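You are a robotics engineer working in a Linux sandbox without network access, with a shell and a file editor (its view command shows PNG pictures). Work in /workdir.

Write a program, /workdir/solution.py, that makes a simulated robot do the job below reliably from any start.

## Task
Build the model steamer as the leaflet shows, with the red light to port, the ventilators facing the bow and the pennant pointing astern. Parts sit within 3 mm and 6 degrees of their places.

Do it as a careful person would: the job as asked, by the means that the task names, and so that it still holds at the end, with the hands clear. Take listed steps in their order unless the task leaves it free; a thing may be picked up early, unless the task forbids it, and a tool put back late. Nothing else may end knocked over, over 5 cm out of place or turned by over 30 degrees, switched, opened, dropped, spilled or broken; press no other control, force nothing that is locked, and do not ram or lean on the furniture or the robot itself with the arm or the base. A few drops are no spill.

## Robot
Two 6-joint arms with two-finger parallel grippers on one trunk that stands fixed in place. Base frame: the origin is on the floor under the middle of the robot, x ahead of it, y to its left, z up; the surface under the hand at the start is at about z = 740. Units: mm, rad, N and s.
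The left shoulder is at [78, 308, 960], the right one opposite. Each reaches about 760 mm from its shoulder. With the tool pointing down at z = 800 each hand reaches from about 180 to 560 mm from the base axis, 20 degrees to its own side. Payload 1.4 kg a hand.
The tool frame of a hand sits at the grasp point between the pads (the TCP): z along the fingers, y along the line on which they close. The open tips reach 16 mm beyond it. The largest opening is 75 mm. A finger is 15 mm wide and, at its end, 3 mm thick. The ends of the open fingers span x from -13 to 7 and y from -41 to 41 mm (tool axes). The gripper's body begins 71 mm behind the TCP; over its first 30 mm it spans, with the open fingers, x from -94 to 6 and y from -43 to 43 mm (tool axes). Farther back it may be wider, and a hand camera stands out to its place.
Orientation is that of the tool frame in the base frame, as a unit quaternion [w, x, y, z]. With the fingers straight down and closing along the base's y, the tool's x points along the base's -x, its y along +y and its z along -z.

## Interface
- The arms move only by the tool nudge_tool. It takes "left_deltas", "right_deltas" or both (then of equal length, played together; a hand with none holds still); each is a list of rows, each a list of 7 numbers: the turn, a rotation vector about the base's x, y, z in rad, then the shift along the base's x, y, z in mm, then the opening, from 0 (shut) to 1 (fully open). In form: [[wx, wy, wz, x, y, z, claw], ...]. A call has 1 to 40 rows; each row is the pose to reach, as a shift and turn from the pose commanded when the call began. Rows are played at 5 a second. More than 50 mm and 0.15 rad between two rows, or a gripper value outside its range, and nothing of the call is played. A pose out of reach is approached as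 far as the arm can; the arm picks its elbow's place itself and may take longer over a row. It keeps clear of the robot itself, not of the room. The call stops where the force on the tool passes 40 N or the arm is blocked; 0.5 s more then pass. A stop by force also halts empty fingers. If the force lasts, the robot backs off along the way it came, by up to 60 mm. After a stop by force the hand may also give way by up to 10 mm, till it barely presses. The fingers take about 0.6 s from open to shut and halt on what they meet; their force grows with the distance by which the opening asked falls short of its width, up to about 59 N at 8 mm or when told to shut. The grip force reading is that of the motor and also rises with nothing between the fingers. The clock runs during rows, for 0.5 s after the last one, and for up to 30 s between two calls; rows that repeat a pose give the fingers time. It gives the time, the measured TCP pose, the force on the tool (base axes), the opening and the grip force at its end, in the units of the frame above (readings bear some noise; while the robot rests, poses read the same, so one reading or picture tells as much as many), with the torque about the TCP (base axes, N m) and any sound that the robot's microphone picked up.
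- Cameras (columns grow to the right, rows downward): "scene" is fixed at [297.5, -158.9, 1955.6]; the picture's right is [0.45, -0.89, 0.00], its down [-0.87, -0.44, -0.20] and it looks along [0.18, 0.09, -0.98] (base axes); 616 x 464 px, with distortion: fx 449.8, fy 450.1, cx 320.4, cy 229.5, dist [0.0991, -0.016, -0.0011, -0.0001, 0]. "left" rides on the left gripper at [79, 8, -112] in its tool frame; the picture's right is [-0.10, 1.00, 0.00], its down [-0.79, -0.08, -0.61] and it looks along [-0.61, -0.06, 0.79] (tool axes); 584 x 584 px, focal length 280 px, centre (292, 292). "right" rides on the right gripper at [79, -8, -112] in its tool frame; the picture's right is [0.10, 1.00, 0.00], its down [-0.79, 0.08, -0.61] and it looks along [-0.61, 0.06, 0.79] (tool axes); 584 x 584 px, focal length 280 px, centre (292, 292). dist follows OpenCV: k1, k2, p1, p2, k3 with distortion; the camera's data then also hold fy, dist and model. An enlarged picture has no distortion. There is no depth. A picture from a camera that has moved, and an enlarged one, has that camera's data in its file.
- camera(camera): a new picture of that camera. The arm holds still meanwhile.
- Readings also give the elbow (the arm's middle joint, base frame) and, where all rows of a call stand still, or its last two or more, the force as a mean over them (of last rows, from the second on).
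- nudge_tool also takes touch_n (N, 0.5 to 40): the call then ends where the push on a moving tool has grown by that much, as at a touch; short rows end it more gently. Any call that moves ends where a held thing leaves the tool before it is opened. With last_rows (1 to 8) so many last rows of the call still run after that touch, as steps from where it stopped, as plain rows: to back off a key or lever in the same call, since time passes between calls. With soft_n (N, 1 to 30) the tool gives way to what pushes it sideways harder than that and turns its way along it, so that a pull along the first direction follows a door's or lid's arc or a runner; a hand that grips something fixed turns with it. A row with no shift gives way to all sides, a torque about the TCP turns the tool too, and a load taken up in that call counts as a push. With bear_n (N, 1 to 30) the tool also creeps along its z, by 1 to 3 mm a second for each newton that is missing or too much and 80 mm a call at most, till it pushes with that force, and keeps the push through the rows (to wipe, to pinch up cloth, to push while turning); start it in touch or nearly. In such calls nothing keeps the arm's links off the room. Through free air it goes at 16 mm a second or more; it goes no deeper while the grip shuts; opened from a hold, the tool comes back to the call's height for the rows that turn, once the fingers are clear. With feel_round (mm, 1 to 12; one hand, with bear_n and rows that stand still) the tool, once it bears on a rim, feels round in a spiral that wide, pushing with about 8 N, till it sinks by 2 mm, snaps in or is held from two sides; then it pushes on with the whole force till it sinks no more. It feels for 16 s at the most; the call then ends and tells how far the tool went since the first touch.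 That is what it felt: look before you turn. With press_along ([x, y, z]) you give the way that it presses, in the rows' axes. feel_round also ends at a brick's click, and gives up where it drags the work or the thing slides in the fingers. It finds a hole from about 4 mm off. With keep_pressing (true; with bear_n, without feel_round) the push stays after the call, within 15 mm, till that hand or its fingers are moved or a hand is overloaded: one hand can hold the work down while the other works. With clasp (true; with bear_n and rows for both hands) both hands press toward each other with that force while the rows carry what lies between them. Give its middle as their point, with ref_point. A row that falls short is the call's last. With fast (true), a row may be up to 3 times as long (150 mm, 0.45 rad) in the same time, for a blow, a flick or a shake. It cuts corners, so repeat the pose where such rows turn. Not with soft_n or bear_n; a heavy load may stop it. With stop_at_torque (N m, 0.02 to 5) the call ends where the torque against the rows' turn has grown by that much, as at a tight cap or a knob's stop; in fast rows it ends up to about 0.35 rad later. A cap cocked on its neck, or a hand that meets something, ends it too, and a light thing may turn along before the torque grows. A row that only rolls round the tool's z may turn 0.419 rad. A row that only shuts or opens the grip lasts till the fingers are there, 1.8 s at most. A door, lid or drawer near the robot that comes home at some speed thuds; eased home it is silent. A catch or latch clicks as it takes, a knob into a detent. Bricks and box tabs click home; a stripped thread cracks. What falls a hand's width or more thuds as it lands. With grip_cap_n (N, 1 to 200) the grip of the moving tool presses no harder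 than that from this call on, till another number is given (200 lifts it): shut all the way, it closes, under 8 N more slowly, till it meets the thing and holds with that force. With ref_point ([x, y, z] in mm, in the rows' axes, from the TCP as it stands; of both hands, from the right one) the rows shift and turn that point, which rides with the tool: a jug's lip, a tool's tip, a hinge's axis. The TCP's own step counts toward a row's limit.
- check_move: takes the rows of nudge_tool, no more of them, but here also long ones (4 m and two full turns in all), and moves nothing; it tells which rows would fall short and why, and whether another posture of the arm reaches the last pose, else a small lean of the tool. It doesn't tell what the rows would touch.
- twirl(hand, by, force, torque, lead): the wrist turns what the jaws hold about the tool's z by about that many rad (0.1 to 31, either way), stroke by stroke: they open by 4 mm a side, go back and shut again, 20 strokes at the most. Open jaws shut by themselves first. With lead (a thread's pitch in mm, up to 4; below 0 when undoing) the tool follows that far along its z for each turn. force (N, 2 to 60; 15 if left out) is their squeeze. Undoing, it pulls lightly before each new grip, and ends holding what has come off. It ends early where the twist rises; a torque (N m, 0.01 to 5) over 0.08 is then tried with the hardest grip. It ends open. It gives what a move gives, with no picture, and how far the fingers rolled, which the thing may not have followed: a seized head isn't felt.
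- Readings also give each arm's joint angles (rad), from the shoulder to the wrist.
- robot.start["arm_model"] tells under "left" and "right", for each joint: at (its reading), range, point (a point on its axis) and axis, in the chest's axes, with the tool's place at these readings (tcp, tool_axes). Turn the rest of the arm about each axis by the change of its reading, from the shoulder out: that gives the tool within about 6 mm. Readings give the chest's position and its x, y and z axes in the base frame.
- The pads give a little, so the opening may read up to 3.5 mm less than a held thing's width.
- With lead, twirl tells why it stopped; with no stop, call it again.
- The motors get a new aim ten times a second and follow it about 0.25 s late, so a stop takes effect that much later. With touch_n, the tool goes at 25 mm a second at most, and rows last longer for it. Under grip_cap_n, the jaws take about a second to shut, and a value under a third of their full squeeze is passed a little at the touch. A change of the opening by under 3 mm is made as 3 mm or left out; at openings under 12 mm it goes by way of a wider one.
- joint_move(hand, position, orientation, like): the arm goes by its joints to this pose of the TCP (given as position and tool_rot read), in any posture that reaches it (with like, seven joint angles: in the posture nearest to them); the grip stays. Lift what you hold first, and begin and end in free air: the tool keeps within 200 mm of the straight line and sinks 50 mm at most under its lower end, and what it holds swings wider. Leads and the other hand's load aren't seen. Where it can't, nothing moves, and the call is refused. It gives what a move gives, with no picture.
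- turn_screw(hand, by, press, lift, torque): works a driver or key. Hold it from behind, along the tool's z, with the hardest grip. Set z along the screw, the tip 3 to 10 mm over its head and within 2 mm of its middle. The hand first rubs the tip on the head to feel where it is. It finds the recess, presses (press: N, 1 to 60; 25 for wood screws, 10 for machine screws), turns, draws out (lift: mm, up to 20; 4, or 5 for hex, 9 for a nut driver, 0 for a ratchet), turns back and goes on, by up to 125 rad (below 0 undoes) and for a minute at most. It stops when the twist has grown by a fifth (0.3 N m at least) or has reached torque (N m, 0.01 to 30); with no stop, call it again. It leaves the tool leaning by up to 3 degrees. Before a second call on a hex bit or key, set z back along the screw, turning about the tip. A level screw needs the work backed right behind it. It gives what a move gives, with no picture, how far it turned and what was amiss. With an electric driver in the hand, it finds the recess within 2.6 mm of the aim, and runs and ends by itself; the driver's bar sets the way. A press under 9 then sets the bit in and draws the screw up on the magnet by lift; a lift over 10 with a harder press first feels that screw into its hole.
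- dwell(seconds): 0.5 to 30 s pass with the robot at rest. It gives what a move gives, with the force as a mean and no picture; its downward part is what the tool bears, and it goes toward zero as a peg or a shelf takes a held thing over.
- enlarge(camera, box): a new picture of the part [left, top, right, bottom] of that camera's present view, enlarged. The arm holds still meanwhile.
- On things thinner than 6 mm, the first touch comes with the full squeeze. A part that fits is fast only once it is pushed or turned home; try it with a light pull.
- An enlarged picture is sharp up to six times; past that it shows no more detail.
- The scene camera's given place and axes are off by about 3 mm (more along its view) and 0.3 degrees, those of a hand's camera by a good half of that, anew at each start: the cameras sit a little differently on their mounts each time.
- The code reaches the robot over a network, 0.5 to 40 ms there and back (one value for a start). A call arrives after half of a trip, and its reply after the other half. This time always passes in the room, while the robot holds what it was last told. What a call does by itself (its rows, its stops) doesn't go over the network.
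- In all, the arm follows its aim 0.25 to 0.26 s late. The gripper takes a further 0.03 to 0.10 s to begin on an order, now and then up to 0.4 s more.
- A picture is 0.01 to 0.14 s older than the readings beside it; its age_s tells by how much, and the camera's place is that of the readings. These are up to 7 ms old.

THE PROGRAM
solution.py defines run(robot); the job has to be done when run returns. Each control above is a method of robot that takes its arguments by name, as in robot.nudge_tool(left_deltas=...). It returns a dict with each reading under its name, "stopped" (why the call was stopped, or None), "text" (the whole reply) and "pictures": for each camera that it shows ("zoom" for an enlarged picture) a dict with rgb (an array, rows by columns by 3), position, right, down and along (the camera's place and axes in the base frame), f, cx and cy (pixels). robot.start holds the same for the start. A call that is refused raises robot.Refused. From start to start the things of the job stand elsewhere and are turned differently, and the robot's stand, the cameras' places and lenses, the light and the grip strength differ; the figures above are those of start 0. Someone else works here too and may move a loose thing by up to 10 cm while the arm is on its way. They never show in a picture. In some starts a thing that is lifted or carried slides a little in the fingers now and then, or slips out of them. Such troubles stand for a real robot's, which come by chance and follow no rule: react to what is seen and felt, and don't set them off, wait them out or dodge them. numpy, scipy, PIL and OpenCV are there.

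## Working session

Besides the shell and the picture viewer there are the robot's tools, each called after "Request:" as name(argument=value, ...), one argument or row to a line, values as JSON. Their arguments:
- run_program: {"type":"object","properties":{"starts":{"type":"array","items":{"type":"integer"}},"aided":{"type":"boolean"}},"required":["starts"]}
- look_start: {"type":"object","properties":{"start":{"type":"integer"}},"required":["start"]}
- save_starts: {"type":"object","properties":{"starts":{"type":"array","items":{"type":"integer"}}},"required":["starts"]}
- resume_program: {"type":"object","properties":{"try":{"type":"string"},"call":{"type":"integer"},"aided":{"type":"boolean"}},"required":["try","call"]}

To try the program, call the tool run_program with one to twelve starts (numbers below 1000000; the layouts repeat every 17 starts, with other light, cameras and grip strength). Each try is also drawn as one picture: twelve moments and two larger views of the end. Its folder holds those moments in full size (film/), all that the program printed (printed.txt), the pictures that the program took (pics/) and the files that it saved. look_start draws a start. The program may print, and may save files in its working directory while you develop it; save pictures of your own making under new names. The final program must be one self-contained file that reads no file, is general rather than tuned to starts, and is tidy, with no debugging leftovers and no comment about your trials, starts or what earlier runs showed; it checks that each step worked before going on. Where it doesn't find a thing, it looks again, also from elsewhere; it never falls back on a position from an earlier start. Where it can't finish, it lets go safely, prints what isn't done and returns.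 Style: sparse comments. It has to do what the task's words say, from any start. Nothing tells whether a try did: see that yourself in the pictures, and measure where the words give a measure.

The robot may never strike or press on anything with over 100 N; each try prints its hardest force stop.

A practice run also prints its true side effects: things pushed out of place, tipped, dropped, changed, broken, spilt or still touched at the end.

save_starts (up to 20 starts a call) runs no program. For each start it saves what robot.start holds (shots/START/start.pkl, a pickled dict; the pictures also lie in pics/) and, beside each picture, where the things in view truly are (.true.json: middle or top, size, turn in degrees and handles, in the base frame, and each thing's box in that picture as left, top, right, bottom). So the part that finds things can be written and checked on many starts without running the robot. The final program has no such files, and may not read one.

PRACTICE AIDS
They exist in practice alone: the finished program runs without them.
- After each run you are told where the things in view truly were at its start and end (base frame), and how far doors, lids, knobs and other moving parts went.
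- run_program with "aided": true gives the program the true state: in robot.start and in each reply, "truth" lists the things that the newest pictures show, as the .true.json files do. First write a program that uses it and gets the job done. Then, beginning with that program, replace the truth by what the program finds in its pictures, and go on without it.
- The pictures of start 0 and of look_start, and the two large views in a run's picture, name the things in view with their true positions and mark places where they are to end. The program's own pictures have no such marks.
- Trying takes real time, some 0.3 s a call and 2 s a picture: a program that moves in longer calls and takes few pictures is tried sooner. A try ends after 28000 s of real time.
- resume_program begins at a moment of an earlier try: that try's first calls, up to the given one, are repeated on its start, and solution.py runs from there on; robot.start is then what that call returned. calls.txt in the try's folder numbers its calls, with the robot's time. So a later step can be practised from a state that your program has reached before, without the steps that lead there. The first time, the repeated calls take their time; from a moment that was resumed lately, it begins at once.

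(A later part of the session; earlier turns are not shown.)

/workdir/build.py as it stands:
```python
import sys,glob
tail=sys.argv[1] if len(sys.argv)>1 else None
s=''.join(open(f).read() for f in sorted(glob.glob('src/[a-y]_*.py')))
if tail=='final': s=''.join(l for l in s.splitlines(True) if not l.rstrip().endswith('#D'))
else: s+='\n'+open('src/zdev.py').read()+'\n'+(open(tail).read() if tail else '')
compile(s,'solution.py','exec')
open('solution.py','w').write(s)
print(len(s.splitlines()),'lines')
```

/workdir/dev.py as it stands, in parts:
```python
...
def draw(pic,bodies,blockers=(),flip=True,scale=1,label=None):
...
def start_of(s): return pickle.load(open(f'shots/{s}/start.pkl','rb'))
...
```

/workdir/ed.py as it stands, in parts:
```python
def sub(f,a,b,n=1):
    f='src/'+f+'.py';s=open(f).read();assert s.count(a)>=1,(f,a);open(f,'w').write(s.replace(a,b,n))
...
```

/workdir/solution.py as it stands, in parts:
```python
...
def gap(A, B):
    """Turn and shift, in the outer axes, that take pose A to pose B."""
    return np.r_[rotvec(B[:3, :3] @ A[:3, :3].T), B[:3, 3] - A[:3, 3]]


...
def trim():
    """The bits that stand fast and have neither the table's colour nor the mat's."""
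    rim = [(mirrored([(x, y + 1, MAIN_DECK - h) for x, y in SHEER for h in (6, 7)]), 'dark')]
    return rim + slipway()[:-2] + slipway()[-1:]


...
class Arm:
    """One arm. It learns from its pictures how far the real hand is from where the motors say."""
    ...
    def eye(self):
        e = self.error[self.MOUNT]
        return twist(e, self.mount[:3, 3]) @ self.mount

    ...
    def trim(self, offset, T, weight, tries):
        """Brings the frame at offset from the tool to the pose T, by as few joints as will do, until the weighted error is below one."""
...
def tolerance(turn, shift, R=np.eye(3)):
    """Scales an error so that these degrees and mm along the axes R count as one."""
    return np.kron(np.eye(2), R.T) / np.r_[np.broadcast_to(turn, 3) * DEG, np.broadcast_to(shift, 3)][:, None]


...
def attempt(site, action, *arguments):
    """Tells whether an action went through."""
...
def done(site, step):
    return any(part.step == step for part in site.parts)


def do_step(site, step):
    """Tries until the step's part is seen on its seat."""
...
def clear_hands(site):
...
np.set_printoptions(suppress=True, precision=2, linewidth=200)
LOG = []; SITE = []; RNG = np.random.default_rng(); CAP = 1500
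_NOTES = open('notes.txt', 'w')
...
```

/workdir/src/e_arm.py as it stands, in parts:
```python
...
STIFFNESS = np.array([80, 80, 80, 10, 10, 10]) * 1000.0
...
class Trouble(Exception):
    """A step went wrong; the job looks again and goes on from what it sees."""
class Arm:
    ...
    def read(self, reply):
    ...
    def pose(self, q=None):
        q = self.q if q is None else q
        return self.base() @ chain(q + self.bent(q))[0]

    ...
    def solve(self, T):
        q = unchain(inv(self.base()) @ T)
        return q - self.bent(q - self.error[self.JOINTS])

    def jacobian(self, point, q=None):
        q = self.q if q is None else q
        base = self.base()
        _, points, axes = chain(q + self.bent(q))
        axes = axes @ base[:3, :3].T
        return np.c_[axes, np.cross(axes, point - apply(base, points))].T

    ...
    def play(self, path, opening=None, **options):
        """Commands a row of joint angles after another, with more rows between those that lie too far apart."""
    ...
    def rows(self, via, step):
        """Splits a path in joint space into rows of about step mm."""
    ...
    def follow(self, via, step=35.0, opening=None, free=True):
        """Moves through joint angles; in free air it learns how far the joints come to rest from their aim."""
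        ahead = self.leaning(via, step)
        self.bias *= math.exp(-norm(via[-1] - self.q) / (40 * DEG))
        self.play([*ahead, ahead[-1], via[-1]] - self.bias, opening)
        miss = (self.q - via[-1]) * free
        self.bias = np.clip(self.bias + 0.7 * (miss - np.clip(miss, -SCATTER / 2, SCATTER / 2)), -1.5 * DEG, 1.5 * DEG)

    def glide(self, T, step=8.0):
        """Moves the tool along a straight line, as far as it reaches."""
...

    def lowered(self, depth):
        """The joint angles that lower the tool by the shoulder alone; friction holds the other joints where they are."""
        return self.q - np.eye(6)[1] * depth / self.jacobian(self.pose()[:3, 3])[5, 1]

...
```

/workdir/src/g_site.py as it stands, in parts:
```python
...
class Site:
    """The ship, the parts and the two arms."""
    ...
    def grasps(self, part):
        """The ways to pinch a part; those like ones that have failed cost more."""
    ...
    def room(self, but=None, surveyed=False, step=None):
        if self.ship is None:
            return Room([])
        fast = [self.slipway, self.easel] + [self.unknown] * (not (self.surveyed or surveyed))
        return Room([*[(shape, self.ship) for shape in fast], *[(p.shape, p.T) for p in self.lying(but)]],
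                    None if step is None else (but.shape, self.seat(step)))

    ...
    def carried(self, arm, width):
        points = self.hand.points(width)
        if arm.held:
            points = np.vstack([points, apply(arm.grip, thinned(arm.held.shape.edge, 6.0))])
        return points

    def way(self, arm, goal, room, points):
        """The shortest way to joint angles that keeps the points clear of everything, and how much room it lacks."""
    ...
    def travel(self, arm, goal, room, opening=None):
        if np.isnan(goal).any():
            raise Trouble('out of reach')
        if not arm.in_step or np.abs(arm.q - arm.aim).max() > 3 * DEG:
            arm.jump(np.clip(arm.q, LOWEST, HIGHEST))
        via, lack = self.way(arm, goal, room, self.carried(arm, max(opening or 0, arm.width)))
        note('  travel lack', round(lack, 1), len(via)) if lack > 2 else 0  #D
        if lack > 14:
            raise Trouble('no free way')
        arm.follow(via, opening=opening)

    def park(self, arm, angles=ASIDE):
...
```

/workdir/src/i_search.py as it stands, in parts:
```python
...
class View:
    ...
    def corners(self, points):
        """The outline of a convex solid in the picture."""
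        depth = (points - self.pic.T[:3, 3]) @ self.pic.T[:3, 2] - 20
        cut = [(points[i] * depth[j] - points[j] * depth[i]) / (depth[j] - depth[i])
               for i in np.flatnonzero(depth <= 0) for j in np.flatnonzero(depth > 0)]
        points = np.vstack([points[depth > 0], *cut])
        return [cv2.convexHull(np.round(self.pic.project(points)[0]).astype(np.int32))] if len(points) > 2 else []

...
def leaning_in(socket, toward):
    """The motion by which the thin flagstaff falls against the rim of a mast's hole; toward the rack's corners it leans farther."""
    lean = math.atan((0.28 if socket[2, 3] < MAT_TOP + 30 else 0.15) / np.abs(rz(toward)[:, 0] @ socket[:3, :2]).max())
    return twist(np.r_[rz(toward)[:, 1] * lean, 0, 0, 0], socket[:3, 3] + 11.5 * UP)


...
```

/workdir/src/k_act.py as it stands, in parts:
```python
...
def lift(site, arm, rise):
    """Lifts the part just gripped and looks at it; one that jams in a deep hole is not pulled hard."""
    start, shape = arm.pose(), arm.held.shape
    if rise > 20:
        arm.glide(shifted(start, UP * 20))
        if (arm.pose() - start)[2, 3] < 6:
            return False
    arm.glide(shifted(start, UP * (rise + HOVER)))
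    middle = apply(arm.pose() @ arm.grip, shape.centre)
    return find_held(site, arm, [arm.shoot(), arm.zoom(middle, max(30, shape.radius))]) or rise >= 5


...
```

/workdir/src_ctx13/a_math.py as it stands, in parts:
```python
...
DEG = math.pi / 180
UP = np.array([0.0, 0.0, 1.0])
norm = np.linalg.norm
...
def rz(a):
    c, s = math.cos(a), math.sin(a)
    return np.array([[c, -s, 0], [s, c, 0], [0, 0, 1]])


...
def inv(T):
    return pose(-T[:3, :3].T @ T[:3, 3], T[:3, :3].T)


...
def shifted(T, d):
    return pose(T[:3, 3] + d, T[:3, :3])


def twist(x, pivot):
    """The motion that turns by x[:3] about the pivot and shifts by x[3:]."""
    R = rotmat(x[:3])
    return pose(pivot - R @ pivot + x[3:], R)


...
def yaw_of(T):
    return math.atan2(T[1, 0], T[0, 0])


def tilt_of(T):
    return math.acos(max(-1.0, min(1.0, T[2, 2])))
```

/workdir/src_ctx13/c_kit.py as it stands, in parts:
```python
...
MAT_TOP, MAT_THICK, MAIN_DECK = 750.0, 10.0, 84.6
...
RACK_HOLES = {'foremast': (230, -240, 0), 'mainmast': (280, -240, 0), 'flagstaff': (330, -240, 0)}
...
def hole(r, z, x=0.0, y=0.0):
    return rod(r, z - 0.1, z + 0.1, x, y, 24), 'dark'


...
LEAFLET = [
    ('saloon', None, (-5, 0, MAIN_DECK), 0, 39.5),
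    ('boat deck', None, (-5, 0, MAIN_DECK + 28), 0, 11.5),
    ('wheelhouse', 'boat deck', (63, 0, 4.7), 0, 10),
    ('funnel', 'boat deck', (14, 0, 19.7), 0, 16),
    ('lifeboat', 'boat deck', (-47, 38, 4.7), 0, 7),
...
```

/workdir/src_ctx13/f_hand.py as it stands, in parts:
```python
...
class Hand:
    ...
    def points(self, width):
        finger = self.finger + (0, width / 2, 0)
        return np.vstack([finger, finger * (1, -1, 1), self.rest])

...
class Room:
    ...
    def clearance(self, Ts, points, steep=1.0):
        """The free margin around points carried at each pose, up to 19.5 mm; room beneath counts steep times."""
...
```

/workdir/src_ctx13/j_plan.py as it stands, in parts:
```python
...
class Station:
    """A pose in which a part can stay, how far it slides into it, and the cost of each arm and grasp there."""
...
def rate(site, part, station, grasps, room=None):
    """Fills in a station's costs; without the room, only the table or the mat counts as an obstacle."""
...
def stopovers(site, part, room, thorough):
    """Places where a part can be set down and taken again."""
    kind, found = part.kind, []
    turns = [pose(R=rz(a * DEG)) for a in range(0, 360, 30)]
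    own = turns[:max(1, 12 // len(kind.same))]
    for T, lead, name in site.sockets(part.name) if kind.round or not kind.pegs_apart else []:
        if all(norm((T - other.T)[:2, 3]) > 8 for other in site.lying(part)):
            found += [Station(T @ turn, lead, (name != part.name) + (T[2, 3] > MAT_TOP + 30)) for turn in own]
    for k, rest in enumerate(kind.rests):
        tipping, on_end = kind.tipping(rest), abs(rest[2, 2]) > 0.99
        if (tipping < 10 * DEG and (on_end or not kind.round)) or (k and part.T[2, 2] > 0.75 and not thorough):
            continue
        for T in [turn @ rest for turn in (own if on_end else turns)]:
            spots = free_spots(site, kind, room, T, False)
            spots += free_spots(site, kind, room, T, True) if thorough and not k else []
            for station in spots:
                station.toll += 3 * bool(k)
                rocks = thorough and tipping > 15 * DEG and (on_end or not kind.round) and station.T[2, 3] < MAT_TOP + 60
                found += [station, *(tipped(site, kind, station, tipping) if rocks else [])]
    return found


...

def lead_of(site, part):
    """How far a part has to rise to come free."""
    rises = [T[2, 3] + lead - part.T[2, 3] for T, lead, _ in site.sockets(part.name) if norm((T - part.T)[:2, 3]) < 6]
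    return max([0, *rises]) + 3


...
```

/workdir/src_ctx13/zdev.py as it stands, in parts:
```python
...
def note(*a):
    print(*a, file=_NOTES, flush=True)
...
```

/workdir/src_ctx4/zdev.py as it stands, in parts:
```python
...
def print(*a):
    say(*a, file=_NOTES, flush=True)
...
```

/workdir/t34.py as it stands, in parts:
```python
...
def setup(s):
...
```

```bash
cd /workdir && export OMP_NUM_THREADS=1 OPENBLAS_NUM_THREADS=1 && cat > t104.py <<'E'
"readings of calls: t104 RUN A B"
from dev import *
log=pickle.load(open('runs/'+sys.argv[1]+'/log.pkl','rb'))
for e in log:
    if e['call']=='nudge_tool' and int(sys.argv[2])<=e['n']<=int(sys.argv[3]):
        h='right' if 'right_deltas' in e['kw'] else 'left';r=e['r'];rows=e['kw'][h+'_deltas']
        print(e['n'],h[0],len(rows),np.round(rows[-1][3:6],1),'pos',r[h+'_position'],'F',r[h+'_ft_force'],'T',r[h+'_torque'],'w',r[h+'_grip_width'],(np.array(r[h+'_joint angles'])[[0,1,3,4,5,6]]/DEG).round(1))
E
python3 t104.py 027_start106 665 694
```

```text
665 r 15 [  44.6 -123.6  191.5] pos [431.8, -417.7, 1055.2] F [0.8, -0.3, 1.7] T [-0.01, 0.07, 0.0] w 75.0 [-37.8  12.3  88.3  62.3  24.3 -69.3]
666 l 31 [-110.7 -685.2 -236. ] pos [321.8, -266.6, 818.3] F [0.0, -1.3, -0.5] T [-0.01, 0.0, -0.03] w 19.7 [ 65.4  52.8  85.8 -18.8  91.7   4.1]
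669 l 9 [  6.5 -17.5 -10.6] pos [327.0, -283.5, 806.3] F [2.2, -2.7, -0.9] T [0.08, 0.13, -0.01] w 19.7 [ 65.6  57.8  78.8 -16.6  91.8   4.6]
670 l 12 [  9.2 -18.6 -11.6] pos [336.4, -301.6, 795.3] F [-1.4, 2.0, -0.8] T [-0.1, -0.05, 0.05] w 19.7 [ 65.2  63.5  69.9 -13.6  91.    4.6]
671 l 4 [2.1 1.4 0.4] pos [337.9, -300.8, 794.9] F [-0.5, 0.4, 0.0] T [-0.05, -0.02, -0.01] w 19.7 [ 65.3  63.5  69.9 -13.6  91.6   4.6]
672 l 1 [0. 0. 0.] pos [337.4, -301.2, 794.7] F [-1.0, 2.2, -0.2] T [-0.04, -0.01, -0.04] w 5.0 [ 65.3  63.5  69.9 -13.6  91.4   4.6]
673 l 6 [-0.9 -0.2 19.4] pos [337.3, -300.8, 796.0] F [4.2, -8.1, -5.0] T [0.05, -0.01, -0.01] w 5.0 [ 65.2  63.3  69.9 -13.3  91.1   4.6]
674 l 4 [ 0.3 -0.2 -7.7] pos [337.4, -300.7, 795.8] F [-0.2, -1.8, -1.0] T [-0.01, -0.06, 0.06] w 5.0 [ 65.2  63.3  69.9 -13.2  91.2   4.7]
675 l 1 [0. 0. 0.] pos [336.6, -300.1, 794.9] F [2.8, -5.3, -3.6] T [0.0, -0.02, -0.06] w 19.9 [ 65.3  63.3  69.9 -12.9  91.4   4.7]
676 l 18 [-18.8  36.1  17.3] pos [321.4, -263.6, 820.3] F [-1.2, 0.5, -2.1] T [-0.04, -0.08, 0.04] w 19.9 [ 65.2  52.1  85.7 -17.   91.6   4.7]
677 l 31 [112.4 684.2 228.7] pos [430.0, 418.8, 1049.9] F [-0.1, -1.1, -1.4] T [-0.05, -0.03, 0.01] w 74.8 [-38.1  13.2  88.3  63.5  24.1 -70.3]
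678 r 15 [ -44.   123.5 -191.5] pos [385.3, -296.0, 860.2] F [-2.7, -0.9, -1.8] T [0.0, -0.06, 0.03] w 75.0 [  1.4  18.7 109.8  43.1  90.4  -3. ]
681 r 15 [  44.  -123.5  191.5] pos [431.5, -418.6, 1054.4] F [2.2, -3.1, 2.6] T [0.02, 0.04, 0.02] w 75.0 [-38.   12.7  88.1  63.   24.1 -70.1]
682 l 31 [-113.7 -686.9 -235.8] pos [318.3, -266.0, 816.3] F [-1.6, 4.3, 1.9] T [0.0, -0.02, 0.0] w 19.9 [ 66.6  52.8  86.  -18.5  96.3   7.3]
685 l 9 [  7.5 -17.3 -10.4] pos [325.1, -285.1, 806.0] F [-0.3, 1.2, -0.2] T [-0.04, -0.01, -0.02] w 19.9 [ 66.6  58.   78.4 -16.4  95.9   7.8]
686 l 12 [ 10.7 -17.6 -11.6] pos [335.3, -303.3, 795.8] F [0.5, -1.3, -1.1] T [0.02, 0.0, -0.02] w 19.9 [ 66.4  63.7  69.6 -13.6  95.9   7.8]
687 l 4 [1.1 1.2 0.1] pos [336.5, -301.1, 793.7] F [-2.1, 3.7, 0.2] T [-0.01, -0.04, 0.0] w 19.9 [ 66.4  63.8  69.5 -13.1  96.5   7.7]
688 l 1 [0. 0. 0.] pos [336.3, -301.4, 793.9] F [-0.9, 0.8, -0.3] T [-0.03, 0.03, -0.03] w 5.0 [ 66.4  63.7  69.5 -13.1  96.3   7.7]
689 l 6 [-0.4  0.3 19.1] pos [336.5, -301.4, 796.2] F [2.4, -5.3, -6.0] T [-0.09, -0.1, 0.0] w 5.0 [ 66.3  63.5  69.5 -12.8  96.    7.6]
690 l 4 [ 0.5 -0.1 -8.1] pos [336.0, -301.6, 796.1] F [2.7, -4.3, -1.5] T [0.0, 0.03, 0.01] w 5.0 [ 66.3  63.5  69.6 -12.9  96.    7.7]
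691 l 1 [0. 0. 0.] pos [335.8, -302.0, 795.5] F [1.1, -2.0, -0.8] T [0.03, 0.02, 0.03] w 20.0 [ 66.4  63.6  69.6 -13.2  96.    7.7]
692 l 18 [-21.4  33.   18.3] pos [316.1, -266.5, 819.8] F [-0.7, 0.1, 0.1] T [0.06, 0.04, -0.02] w 20.0 [ 66.8  52.3  85.7 -17.4  96.4   7.8]
693 l 29 [115.7 687.3 228.5] pos [430.0, 417.9, 1048.9] F [2.4, 2.4, 1.6] T [-0.07, 0.09, 0.03] w 74.7 [-38.   13.1  88.6  63.2  24.3 -69.9]
694 r 15 [ -44.5  124.3 -190.4] pos [385.7, -296.3, 860.7] F [-0.1, 0.2, -0.5] T [0.01, -0.01, 0.01] w 75.0 [  1.3  18.8 109.6  43.3  90.4  -3.4]
```

```bash
cd /workdir && export OMP_NUM_THREADS=1 OPENBLAS_NUM_THREADS=1 && grep -n -A14 "def leaning_in" src/*.py; grep -n "RACK_HOLES =" -A3 src/*.py; cat > t105.py <<'E'
"lifts out of deep holes: rise got, force, and the model's coupling"
from dev import *
site=Site(NS(start=start_of(0)))
for d in sorted(glob.glob('runs/02[347]_start*')):
    log=pickle.load(open(d+'/log.pkl','rb'));es=[e for e in log if e['call']!='mark'];byn={e['n']:e for e in es}
    for m in log:
        if m['call']=='mark' and m['tag']=='pick' and m['name'] in RACK_HOLES and m['at']+1 in byn:
            a,b=byn[m['at']],byn[m['at']+1];h='right' if 'right_deltas' in a['kw'] else 'left'
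            if b['call']!='nudge_tool': continue
            arm=site.arms[h=='right'];arm.read(a['r']);J=arm.jacobian(arm.pose()[:3,3]);Ji=np.linalg.inv(J);K=Ji.T@np.diag(STIFFNESS)@Ji
            w=K[:,5]*20;up=b['r'][h+'_position'][2]-a['r'][h+'_position'][2];asked=b['kw'][h+'_deltas'][-1][5]
            if up<0.6*asked or m['name']=='flagstaff' and h=='left': print(d[5:],m['at'],m['name'][:5],h[0],f"tilt {180-tilt_of(arm.pose())/DEG:.0f} elbow {arm.q[2]/DEG:.0f} up {up:.0f}/{asked:.0f}",'F',b['r'][h+'_ft_force'],'model',(-w[3:]).round(1),'M',(norm(w[:3])/1000).round(2))
E
python3 t105.py | awk 'NR%1==0' | cut -c1-150 | head -70
```

```text
src/i_search.py:168:def leaning_in(socket, toward):
src/i_search.py-169-    """The motion by which the thin flagstaff falls against the rim of a mast's hole; toward the rack's corners it leans farther."""
src/i_search.py-170-    lean = math.atan((0.28 if socket[2, 3] < MAT_TOP + 30 else 0.15) / np.abs(rz(toward)[:, 0] @ socket[:3, :2]).max())
src/i_search.py-171-    return twist(np.r_[rz(toward)[:, 1] * lean, 0, 0, 0], socket[:3, 3] + 11.5 * UP)
src/i_search.py-172-
src/i_search.py-173-
src/i_search.py-174-def standing(site, views, name, near=None):
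src/i_search.py-175-    """Poses of a part on the pegs or in the holes that take it."""
src/i_search.py-176-    kind, found = site.kinds[name], []
src/i_search.py-177-    spins = [pose(R=rz(a * DEG)) for a in range(0, 360, 360 if kind.round else 180 if kind.pegs_apart else 15)]
src/i_search.py-178-    for socket, lead, owner in site.sockets(name):
src/i_search.py-179-        shown = best_views(views, kind.shape, socket, 2) if near is None or norm((socket[:3, 3] - near)[:2]) < 35 else []
src/i_search.py-180-        if shown:
src/i_search.py-181-            leans = [leaning_in(socket, yaw_of(socket) + a * DEG) for a in range(0, 360, 5)] if name == 'flagstaff' != owner else []
src/i_search.py-182-            Ts = np.array([lean @ socket @ spin for lean in [np.eye(4), *leans] for spin in spins])
src/c_kit.py:10:RACK_HOLES = {'foremast': (230, -240, 0), 'mainmast': (280, -240, 0), 'flagstaff': (330, -240, 0)}
src/c_kit.py-11-BIG = ('boat deck', 'saloon', *RACK_HOLES)
src/c_kit.py-12-
src/c_kit.py-13-
023_start51 1031 flags l tilt 80 elbow 127 up 47/47 F [-1.6, 0.1, 0.1] model [ 11.1  -4.3 -24.5] M 5.35
023_start51 1102 flags l tilt 61 elbow 115 up 4/46 F [3.3, -1.3, -7.6] model [  4.4  -1.6 -14.8] M 2.78
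023_start51 1158 flags l tilt 62 elbow 120 up 44/45 F [0.5, -0.2, -2.7] model [  5.   -1.8 -16.7] M 3.12
023_start51 1271 flags l tilt 3 elbow 75 up 25/26 F [-1.0, 1.3, -0.6] model [ 0.5 -0.5 -7.9] M 0.58
023_start51 1320 flags l tilt 68 elbow 122 up 45/46 F [-0.1, 0.5, -0.3] model [  7.2  -2.4 -18. ] M 3.59
023_start51 1354 flags l tilt 61 elbow 120 up 45/47 F [-2.9, -0.5, -0.6] model [  5.1  -1.8 -16.5] M 3.02
023_start51 1393 flags l tilt 37 elbow 70 up 47/47 F [-0.6, 0.6, -0.6] model [-31.5   3.7 -15.8] M 9.63
023_start51 1432 flags l tilt 56 elbow 98 up 45/47 F [0.0, -0.9, -0.4] model [ -7.6  -1.  -11.5] M 4.2
023_start51 1494 flags l tilt 62 elbow 120 up 44/46 F [0.4, 0.9, 0.2] model [  5.1  -1.8 -16.6] M 3.08
023_start56 697 flags l tilt 62 elbow 72 up 45/45 F [-3.3, 6.8, 0.6] model [  6.1 -14.   -9.7] M 0.08
023_start60 679 flags l tilt 55 elbow 66 up 48/46 F [-4.0, 6.8, 0.2] model [  7.5 -15.5  -9.4] M 0.98
023_start60 713 flags l tilt 60 elbow 120 up 47/46 F [-2.0, 0.2, 0.4] model [  7.3  -1.  -17.3] M 2.76
023_start60 748 flags l tilt 61 elbow 120 up 46/47 F [-0.8, 1.4, -0.9] model [  7.4  -1.  -17.4] M 2.81
023_start60 783 flags l tilt 67 elbow 123 up 47/47 F [-1.2, 0.4, 0.2] model [  9.6  -1.  -19.8] M 3.48
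023_start61 717 flags l tilt 58 elbow 70 up 48/46 F [-0.2, -0.5, -0.7] model [  6.8 -14.2  -9.5] M 0.51
023_start61 833 flags l tilt 76 elbow 77 up 46/47 F [-6.4, -5.0, 1.9] model [ 16.4  10.  -11.5] M 6.12
023_start63 754 flags l tilt 55 elbow 81 up 38/44 F [0.6, -2.9, -1.2] model [ 4.9 -8.3 -9.5] M 1.01
023_start63 791 flags l tilt 55 elbow 99 up 44/47 F [-2.7, 0.1, -1.3] model [  3.2  -0.5 -11. ] M 1.91
023_start63 823 flags l tilt 61 elbow 106 up 43/46 F [1.0, 0.3, 0.3] model [  6.   -0.7 -12.8] M 2.09
023_start67 1253 flags l tilt 66 elbow 58 up 37/45 F [-1.1, 3.0, -1.0] model [  6.4 -14.7  -8.2] M 1.02
024_start70 632 mainm l tilt 54 elbow 57 up 12/20 F [0.1, -0.4, -0.9] model [ 2.  -4.5 -7. ] M 0.78
024_start70 743 flags l tilt 59 elbow 76 up 18/20 F [0.5, -0.3, 0.5] model [  7.4 -11.4  -9.8] M 1.36
024_start74 739 flags l tilt 59 elbow 71 up 8/20 F [2.6, -6.0, -1.5] model [  6.6 -15.   -9.8] M 0.48
024_start75 687 flags l tilt 59 elbow 71 up 14/21 F [1.6, -3.8, 0.3] model [  6.7 -15.   -9.8] M 0.51
024_start79 663 flags l tilt 58 elbow 70 up 12/19 F [4.2, -7.7, -3.7] model [  7.3 -15.6 -10. ] M 0.66
024_start81 693 flags l tilt 79 elbow 91 up 16/21 F [-0.1, -0.7, -0.1] model [  4.8 -14.8 -13.3] M 2.37
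024_start81 729 flags l tilt 66 elbow 102 up 17/20 F [-0.6, 0.1, 1.3] model [  2.3  -2.1 -11.4] M 2.81
024_start81 796 flags l tilt 75 elbow 125 up 16/19 F [-0.2, 0.3, 0.3] model [  9.1  -2.6 -20.7] M 4.38
024_start82 637 mainm l tilt 53 elbow 57 up 7/19 F [2.3, -7.1, -2.2] model [ 1.9 -4.1 -6.9] M 0.8
024_start82 741 flags l tilt 61 elbow 73 up 15/19 F [1.7, -5.2, -1.5] model [  7.3 -14.2 -10. ] M 0.56
027_start100 667 flags l tilt 56 elbow 68 up 1/20 F [0.2, -0.5, -5.2] model [  7.2 -15.2  -9.5] M 0.83
027_start100 683 flags l tilt 56 elbow 69 up 1/20 F [2.3, -6.2, -3.3] model [  7.3 -15.4  -9.7] M 0.78
027_start100 698 flags l tilt 58 elbow 70 up 2/20 F [1.9, -4.3, -4.5] model [  8.2 -16.2 -10.2] M 0.9
027_start100 713 flags l tilt 59 elbow 71 up 1/21 F [4.0, -8.4, -5.6] model [  8.3 -16.4 -10.4] M 0.82
027_start100 728 flags l tilt 59 elbow 71 up 1/20 F [3.1, -8.3, -6.1] model [  8.3 -16.4 -10.4] M 0.8
027_start100 743 flags l tilt 58 elbow 71 up 2/19 F [3.2, -6.7, -5.8] model [  8.2 -16.3 -10.5] M 0.83
027_start100 761 flags l tilt 53 elbow 62 up 2/20 F [4.6, -10.0, -4.0] model [  7.1 -13.8  -8.5] M 1.08
027_start100 777 flags l tilt 64 elbow 78 up 2/20 F [3.5, -8.3, -6.3] model [  7.1 -15.7 -11.2] M 0.25
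027_start100 822 flags l tilt 46 elbow 70 up 14/21 F [1.5, -1.6, -0.2] model [-3.4  3.3 -7.8] M 2.61
027_start100 856 flags l tilt 73 elbow 84 up 17/20 F [3.8, 2.3, -0.5] model [ 3.3 -3.  -8.9] M 2.41
027_start100 894 flags l tilt 63 elbow 121 up 19/20 F [0.6, -0.6, 0.9] model [  8.   -1.  -18.1] M 3.07
027_start102 785 flags l tilt 61 elbow 73 up 4/19 F [-1.2, 1.8, -3.0] model [  7.3 -13.6  -9.9] M 0.84
027_start102 868 flags l tilt 66 elbow 81 up 6/19 F [2.0, -3.8, -4.1] model [  7.7 -15.  -11.6] M 0.79
027_start102 883 flags l tilt 65 elbow 78 up 11/20 F [1.0, -1.4, -1.8] model [  8.4 -15.7 -11.5] M 1.05
027_start102 923 flags l tilt 65 elbow 63 up 17/20 F [-3.9, -0.5, -0.8] model [-2.  -3.2 -7.2] M 2.57
027_start102 962 flags l tilt 64 elbow 69 up 17/20 F [-0.3, 0.5, 0.4] model [-1.1 -2.9 -7.5] M 2.44
027_start103 577 mainm l tilt 53 elbow 55 up 2/20 F [-1.4, 3.8, -1.7] model [ 1.9 -4.1 -6.9] M 0.78
027_start103 660 flags l tilt 53 elbow 67 up 14/20 F [3.8, -4.8, -0.7] model [ 5.8 -9.3 -8.3] M 1.04
027_start103 706 flags l tilt 65 elbow 59 up 18/19 F [-1.7, -0.6, 0.6] model [19.5  6.8 -8.9] M 6.2
027_start105 803 flags l tilt 60 elbow 71 up 10/21 F [2.2, -3.0, -3.7] model [  7.3 -14.1  -9.7] M 0.59
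027_start106 672 flags l tilt 58 elbow 70 up 1/19 F [4.2, -8.1, -5.0] model [  6.7 -14.7  -9.6] M 0.5
027_start106 688 flags l tilt 58 elbow 70 up 2/19 F [2.4, -5.3, -6.0] model [  6.6 -14.9  -9.6] M 0.59
027_start106 704 flags l tilt 59 elbow 70 up 1/20 F [2.0, -1.6, -5.0] model [  6.7 -15.1  -9.8] M 0.53
027_start106 721 flags l tilt 59 elbow 70 up 1/21 F [3.6, -9.0, -5.2] model [  6.7 -15.2  -9.8] M 0.54
027_start106 737 flags l tilt 59 elbow 71 up 1/20 F [0.4, -0.5, -2.9] model [  6.6 -14.9  -9.8] M 0.5
027_start106 754 flags l tilt 58 elbow 65 up 3/21 F [-0.2, 1.2, -2.8] model [  6.  -15.4  -9.1] M 1.1
027_start106 770 flags l tilt 60 elbow 72 up 1/21 F [2.1, -6.5, -5.5] model [  6.9 -15.6 -10.2] M 0.44
027_start106 787 flags l tilt 59 elbow 65 up 1/20 F [2.3, -4.3, -5.7] model [  6.  -15.7  -9.2] M 1.21
027_start106 803 flags l tilt 60 elbow 72 up 2/20 F [3.7, -8.9, -6.9] model [  6.9 -15.8 -10.3] M 0.48
027_start106 819 flags l tilt 59 elbow 66 up 1/20 F [3.7, -9.0, -6.6] model [  6.1 -16.   -9.3] M 1.21
027_start106 835 flags l tilt 60 elbow 72 up 1/20 F [3.1, -8.6, -5.7] model [  6.9 -15.8 -10.2] M 0.51
027_start106 851 flags l tilt 59 elbow 66 up 1/21 F [4.0, -9.0, -5.3] model [  6.1 -15.9  -9.3] M 1.15
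027_start106 867 flags l tilt 60 elbow 72 up 2/21 F [4.8, -10.5, -7.8] model [  6.7 -15.4 -10.1] M 0.46
027_start106 883 flags l tilt 59 elbow 65 up 1/21 F [2.7, -5.8, -5.3] model [  6.  -15.7  -9.2] M 1.23
027_start106 930 flags l tilt 45 elbow 76 up 18/20 F [-0.1, 2.3, -0.1] model [-2.2  3.3 -8.2] M 2.49
027_start106 976 flags l tilt 72 elbow 81 up 19/19 F [1.6, 1.3, 0.0] model [ 1.6 -3.7 -8.5] M 2.6
```

```bash
cd /workdir && cp -r src src_ctx14 && export OMP_NUM_THREADS=1 OPENBLAS_NUM_THREADS=1 && cat t88.py && cat > /tmp/e1.py <<'E'
from ed import *
sub('g_site','''        via, lack = self.way(arm, goal, room, self.carried(arm, max(opening or 0, arm.width)))
        note('  travel lack', round(lack, 1), len(via)) if lack > 2 else 0  #D
        if lack > 14:
            raise Trouble('no free way')
        arm.follow(via, opening=opening)
''','''        width = max(opening or 0, arm.width)
        sweep = np.vstack([self.hand.points(w) for w in np.linspace(arm.width, width, 4)])
        cramped = width > arm.width + 3 and room.clearance(arm.pose()[None], sweep)[0] < 15
        via, lack = self.way(arm, goal, room, self.carried(arm, arm.width if cramped else width))
        note('  travel lack', round(lack, 1), len(via)) if lack > 2 else 0  #D
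        if lack > 14:
            raise Trouble('no free way')
        arm.follow(via, opening=None if cramped else opening)
        if cramped:
            arm.play([arm.aim], opening)
''')
sub('e_arm','''    def lowered(self, depth):''','''    def draw(self, rise, force=4.0, lag=4.0):
        """Draws a thing up out of a hole. Lagging joints pull sideways and wedge it, so a straight pull leads them."""
        start = self.pose()
        via = self.solve(np.array([shifted(start, UP * h) for h in np.linspace(-lag, rise, 5)]))
        self.follow(via + force * self.jacobian(start[:3, 3])[5] / STIFFNESS, 5.0, free=False)

    def lowered(self, depth):''')
sub('k_act','''        arm.glide(shifted(start, UP * 20))
''','''        arm.draw(16)
''')
sub('j_plan','''            found += [Station(T @ turn, lead, (name != part.name) + (T[2, 3] > MAT_TOP + 30)) for turn in own]
''','''            for turn in own:
                station = Station(T @ turn, lead, (name != part.name) + (T[2, 3] > MAT_TOP + 30))
                if part.name == 'flagstaff' != name:  # its pennant pulls it over in a wider hole
                    toward = yaw_of(T) + round(yaw_of(turn) / (45 * DEG)) * 45 * DEG
                    station.after = Station(leaning_in(T, toward) @ station.T, lead, np.inf)
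                found += {station, station.after}
''')
E
python3 /tmp/e1.py && sed -i 's/found += {station, station.after}/found += dict.fromkeys((station, station.after))/' src/j_plan.py && time python3 t88.py 17 0 1 4 8 16
```

```text
"t88 STEP,STEP LAYOUTS: routes with the earlier steps done"
from t34 import *
steps=list(map(int,sys.argv[1].split(',')))
for s in map(int,sys.argv[2:]):
    setup(s)
    for k in range(max(steps)+1):
        ps=[p for p in site.parts if p.name==LEAFLET[k][0] and p.step is None]
        if k in steps: print(s,k,' | '.join(route(LEAFLET[k][0],k)[1]),flush=True)
        elif ps: ps[0].T=site.seat(k);ps[0].step=k
0 17 r w6 t18>18 ln0 e124/104 fr20/20 c34 ->[ 330. -240.    0.]t0 | r w6 t60>60 ln0 e149/38 fr12/3 c30
1 17 r w6 t36>36 ln0 e139/144 fr11/20 c23 ->[ 330. -240.    0.]t0 | l w6 t66>66 ln0 e53/120 fr6/4 c19
4 17 r w6 t36>36 ln0 e144/141 fr20/20 c17 ->[ 330. -240.    0.]t0 | l w6 t60>60 ln0 e69/118 fr12/4 c12
8 17 r w6 t36>36 ln0 e121/125 fr11/20 c19 ->[ 280. -240.    0.]t0 | l w6 t62>66 ln0 e82/110 fr20/4 c13
16 17 r w6 t36>36 ln0 e97/139 fr20/20 c12 ->[ 230. -240.    0.]t0 | l w6 t64>48 ln0 e61/63 fr20/20 c7
real	0m11.128s
user	0m10.572s
sys	0m0.369s
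```

```bash
cd /workdir && export OMP_NUM_THREADS=1 OPENBLAS_NUM_THREADS=1 && cat > t106.py <<'E'
"cost of the direct move of the flagstaff from a rack hole, by yaw and lean"
from t34 import *
for s in map(int,sys.argv[1:]):
    setup(s)
    for k in range(17):
        ps=[p for p in site.parts if p.name==LEAFLET[k][0] and p.step is None]
        if ps: ps[0].T=site.seat(k);ps[0].step=k
    part=next(p for p in site.parts if p.name=='flagstaff');room=site.room(but=part,step=17);g=site.grasps(part)
    seat=Station(site.seat(17),22,step=17);rate(site,part,seat,g,room)
    print('layout',s,'seat best',(seat.cost+g.cost).min(1))
    for hole in (230,280):
        S=site.ship@pose((hole,-240,0))
        for yaw in (60,75,90,105,120,135,150,165,180):
            row=[]
            for toward in (None,45,90,135,180,225,270):
                T=S@pose(R=rz(yaw*DEG));T=T if toward is None else leaning_in(S,yaw_of(S)+toward*DEG)@T
                st=Station(T,23);rate(site,part,st,g,room);row.append((st.cost+seat.cost+g.cost)[0].min())
            print(hole,yaw,np.round(row))
E
python3 t106.py 0 1; grep -n "flagstaff" -B1 -A4 src/c_kit.py | head -50
```

```text
layout 0 seat best [ 9.84 12.84]
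230 60 [inf inf inf inf inf inf 25.]
230 75 [22. inf inf inf inf inf 16.]
230 90 [17. 30. inf inf inf inf inf]
230 105 [16. 17. 17. inf inf inf inf]
230 120 [14. 15. 15. inf inf inf inf]
230 135 [14. 14. 14. 19. inf inf inf]
230 150 [inf 16. 14. inf inf inf inf]
230 165 [inf 17. inf inf inf inf inf]
230 180 [inf inf inf inf inf inf inf]
280 60 [inf inf inf inf inf inf inf]
280 75 [inf inf inf inf inf inf inf]
280 90 [inf inf inf inf inf inf inf]
280 105 [23. inf inf inf inf inf inf]
280 120 [21. 25. 19. inf inf inf inf]
280 135 [24. 34. 21. 21. inf inf inf]
280 150 [inf 23. 21. inf inf inf inf]
280 165 [inf inf inf inf inf inf inf]
280 180 [inf inf inf inf inf inf inf]
layout 1 seat best [ 8.04 17.73]
230 60 [23. inf inf inf inf inf 13.]
230 75 [14. inf inf inf inf inf 13.]
230 90 [14. 13. inf inf inf inf inf]
230 105 [14. 12. 14. inf inf inf inf]
230 120 [12. 12. 13. inf inf inf inf]
230 135 [12. 12. 12. 17. inf inf inf]
230 150 [inf 12. 13. inf inf inf inf]
230 165 [inf 16. inf inf inf inf inf]
230 180 [inf inf inf inf inf inf inf]
280 60 [inf inf inf inf inf inf 23.]
280 75 [20. inf inf inf inf inf 14.]
280 90 [15. 28. inf inf inf inf inf]
280 105 [14. 15. 15. inf inf inf inf]
280 120 [12. 15. 13. inf inf inf inf]
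280 135 [12. 14. 13. 17. inf inf inf]
280 150 [inf 16. 14. inf inf inf inf]
280 165 [inf 17. inf inf inf inf inf]
280 180 [inf inf inf inf inf inf inf]
9-         (100, 48.0), (130, 42.6), (160, 33.1), (185, 21.8), (205, 10.2), (220.2, 0.01)]
10:RACK_HOLES = {'foremast': (230, -240, 0), 'mainmast': (280, -240, 0), 'flagstaff': (330, -240, 0)}
11-BIG = ('boat deck', 'saloon', *RACK_HOLES)
12-
13-
14-def peg(x, y, z, r, h, bevel=1.2):
--
119-
120:def flagstaff():
121-    return [(lathe([(2.1, 0), (3.1, 1), (3.1, 80)]), 'white'),
122-            (mirrored([(3.1, 0.7, 58.4), (3.1, 0.7, 78), (36, 0.7, 68)]), 'red')]
123-
124-
--
188-        'hatch cover': Kind(hatch(), 2, 0.7, axis(8, 10, 12), square, leans(24, 6), 40),
189:        'flagstaff': Kind(flagstaff(), 1, 0.5, axis(36, 46, 72), around, widest=7),
190-        'mainmast': Kind(mainmast(), 24, 0.7, axis(42, 55, 70, 90)),
191-        'foremast': Kind(foremast(), 24, 0.7, axis(42, 55, 70, 90)),
192-        'lamp': Kind(barrel(), 24, 0.4, axis(6, 8, 10, 12), either_end=True),
193-    }
--
214-    ('mainmast', None, (-148, 0, MAIN_DECK - 22), 0, 22),
215:    ('flagstaff', None, (-208, 0, MAIN_DECK - 22), 180, 22),
216-    ('lamp', 'foremast', (0, 0, 108), 0, 45),
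217-]
218-STAGES = [(0,), (1,), (2, 3), (4, 5), (6, 7), (8, 9, 10), (11, 12, 13, 14), (15, 16, 17), (18,)]
```

```bash
cd /workdir && export OMP_NUM_THREADS=1 OPENBLAS_NUM_THREADS=1 && cat > /tmp/e2.py <<'E'
from ed import *
s=open('src/j_plan.py').read()
a=s.index("            for turn in own:\n                station = Station(T @ turn");b=s.index("    for k, rest in enumerate(kind.rests):")
s=s[:a]+'''            stations = [Station(T @ turn, lead, (name != part.name) + (T[2, 3] > MAT_TOP + 30)) for turn in own]
            found += [other for station in stations for other in (leant(station, T) if part.name == 'flagstaff' != name else [station])]
'''+s[b:]
s=s.replace('''def lead_of(site, part):''','''def leant(station, socket):
    """Stations at which the flagstaff is let go askew in a wider hole, so that it falls into a chosen corner; and those corners."""
    found = []
    for corner in yaw_of(socket) + np.arange(45, 360, 90) * DEG:
        if math.cos(corner - yaw_of(station.T)) > 0.2:
            askew = Station(twist(np.r_[rz(corner)[:, 1] * 6 * DEG, 0, 0, 0], socket[:3, 3]) @ station.T, station.lead, station.toll)
            askew.after = Station(leaning_in(socket, corner) @ station.T, station.lead, np.inf)
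            found += [askew, askew.after]
    return found


def lead_of(site, part):''')
open('src/j_plan.py','w').write(s)
E
python3 /tmp/e2.py && cat t34.py | head -40; time python3 t88.py 17 0 1 2 3 4 6 7 8 12 13 14 16
```

```text
from dev import *
site=Site(NS(start=start_of(0)))
TR=pickle.load(open('truth.pkl','rb'))
def setup(s):
    V=pickle.load(open(f'views/{s}.pkl','rb'));site.ship=V['true'];site.surveyed=True
    site.parts=[p for p in (true_part(site,t) for t in TR[s]) if p]
    for p in site.parts:
        if p.tilt>60:
            R=rz(yaw_of(p.T))@[r for r in p.kind.rests if abs(r[2,2])<.5][0][:3,:3]
            p.T=laid(p.kind,R[None],p.centre[:2],site.room(but=p) if 0 else Room([(site.slipway,site.ship)]))[0]
    have=[p.name for p in site.parts]
    for n,h in RACK_HOLES.items():
        if n not in have: site.parts.append(Part(n,site.kinds[n],site.ship@pose(h)))
        for p in site.parts:
            if p.name==n: p.T=site.ship@pose(h)
    if 'lamp' not in have: site.parts.append(Part('lamp',site.kinds['lamp'],site.ship@pose((-390,80,-10))))
def describe(m):
    G=m.grasp;a=m.arm
    T0=m.start.T@G;T1=m.goal.T@G
    return f"{a.hand[0]} w{m.width:.0f} t{180-tilt_of(T0)/DEG:.0f}>{180-tilt_of(T1)/DEG:.0f} ln{math.asin(T1[2,1])/DEG:.0f} e{a.solve(T0)[2]/DEG:.0f}/{a.solve(T1)[2]/DEG:.0f} fr{m.start.free:.0f}/{m.goal.free:.0f} c{m.cost:.0f}"+('' if m.goal.station.step is not None else f' ->{apply(inv(site.ship),m.goal.T[:3,3]).round()}t{tilt_of(m.goal.T)/DEG:.0f}')
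def route(name,step):
    out=[];worst=0;site.stopovers[name]=0
    for n in range(5):
        ms=[m for m in (plan(site,p,step) for p in site.parts if p.name==name and p.step is None) if m]
        if not ms: out.append('NO PLAN');worst=99;break
        m=min(ms,key=lambda m:m.cost);out.append(describe(m));m.part.T=m.goal.station.after.T;worst=max(worst,m.cost);site.stopovers[name]+=1
        if m.goal.station.step is not None: m.part.step=step;break
    if not ms:
        p=[p for p in site.parts if p.name==name and p.step is None]
        if p: p[0].T=site.seat(step);p[0].step=step
    return worst,out
if __name__=='__main__':
  for s in map(int,sys.argv[2:]):
    setup(s);print('START',s);t0=time.time();n=0
    for step,row in enumerate(LEAFLET):
        t=time.time();worst,out=route(row[0],step);n+=len(out)
        if worst>float(sys.argv[1]): print(f' {row[0]:12s} {time.time()-t:3.0f}s',' | '.join(out),flush=True)
    print('  moves',n,'%.0fs'%(time.time()-t0))
0 17 r w6 t12>12 ln6 e122/122 fr20/20 c21 ->[ 230. -240.    0.]t6 | r w6 t51>72 ln0 e141/57 fr12/3 c15
1 17 r w6 t18>17 ln6 e126/128 fr20/20 c18 ->[ 230. -240.    0.]t6 | l w6 t51>72 ln0 e73/123 fr12/4 c12
2 17 r w6 t18>17 ln6 e126/128 fr20/20 c18 ->[ 230. -240.    0.]t6 | l w6 t51>72 ln0 e73/123 fr12/4 c12
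3 17 r w6 t12>12 ln6 e122/122 fr20/20 c21 ->[ 230. -240.    0.]t6 | r w6 t51>72 ln0 e141/57 fr12/3 c15
4 17 r w6 t36>38 ln-6 e144/143 fr20/20 c17 ->[ 280. -240.    0.]t6 | l w6 t54>72 ln0 e73/128 fr20/8 c11
6 17 r w6 t12>12 ln6 e122/122 fr20/20 c21 ->[ 230. -240.    0.]t6 | r w6 t51>72 ln0 e141/57 fr12/3 c15
7 17 r w6 t12>12 ln6 e122/122 fr20/20 c21 ->[ 230. -240.    0.]t6 | r w6 t51>72 ln0 e141/57 fr12/3 c15
8 17 r w6 t6>7 ln6 e113/100 fr20/20 c17 ->[ 230. -240.    0.]t6 | l w6 t54>72 ln0 e77/114 fr20/8 c11
12 17 r w6 t6>7 ln6 e113/100 fr20/20 c17 ->[ 230. -240.    0.]t6 | l w6 t54>72 ln0 e77/114 fr20/8 c11
13 17 r w6 t12>12 ln6 e122/122 fr20/20 c21 ->[ 230. -240.    0.]t6 | r w6 t51>72 ln0 e141/57 fr12/3 c15
14 17 r w6 t18>17 ln6 e126/128 fr20/20 c18 ->[ 230. -240.    0.]t6 | l w6 t51>72 ln0 e73/123 fr12/4 c12
16 17 r w6 t36>30 ln-2 e101/140 fr20/20 c12 ->[ 230. -240.    0.]t6 | l w6 t62>54 ln0 e61/67 fr20/20 c6
real	0m16.165s
user	0m15.749s
sys	0m0.331s
```

```bash
cd /workdir && cat > x6.py <<'E'
_lift, _leant = lift, leant
TRIALS = [(0, 0), (4, 4), (3, 0), (2.5, 5), (0, 0), (4, 4), (3, 0), (2.5, 5), (4, 8), (4, 4), (2.5, 5), (4, 8)]
def leant(station, socket):
    return [] if SITE[0].ship[1, 3] > 0 and SITE[0].ship[0, 3] < 600 else _leant(station, socket)
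def lift(site, arm, rise):
    T = arm.pose()
    while arm.held.name == 'flagstaff' and arm.hand == 'left' and TRIALS and tilt_of(arm.held.T) < 8 * DEG:
        F, lag = TRIALS.pop(0)
        start = arm.pose()
        arm.draw(8, F, lag)
        up = (arm.pose() - start)[2, 3]
        note('TRIAL', F, lag, 'moved', (gap(start, arm.pose()) / (DEG, DEG, DEG, 1, 1, 1)).round(1), 'F', LOG[-1]['r']['left_ft_force'])
        if up > 17: break
        arm.follow([arm.solve(T)], 4.0, free=False)
        part, arm.held = arm.held, None
        arm.play([arm.aim], 20)
        for back in (24, 0):
            arm.glide(T @ pose((0, 0, -back)))
        arm.trim(np.eye(4), T, tolerance(2.5, (1.8, 2.5, 1.8), T[:3, :3]), 4)
        arm.play([arm.aim], 0)
        arm.held = part
    start = arm.pose()
    ok = _lift(site, arm, rise)
    if rise > 20:
        e = next(e for e in reversed(LOG) if e['call'] == 'mark' and e['tag'] == 'pick')
        note('LIFT', arm.held.name, ok)
    return ok
_draw = Arm.draw
def draw2(self, rise, *a):
    start = self.pose(); _draw(self, rise, *a)
    if not a: note('  drew', (gap(start, self.pose()) / (DEG, DEG, DEG, 1, 1, 1)).round(1), LOG[-1]['r'][self.hand + '_ft_force'])
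Arm.draw = draw2
def main(robot):
    site = Site(robot)
    attempt(site, survey)
    for step in (15, 16, 17):
        do_step(site, step)
    clear_hands(site)
    print([k for k in (15, 16, 17) if done(site, k)])
E
python3 build.py x6.py && sed -i 's/CAP = 1500/CAP = 520/' solution.py && python3 lint.py | tail -3
```

```text
2747 lines
```

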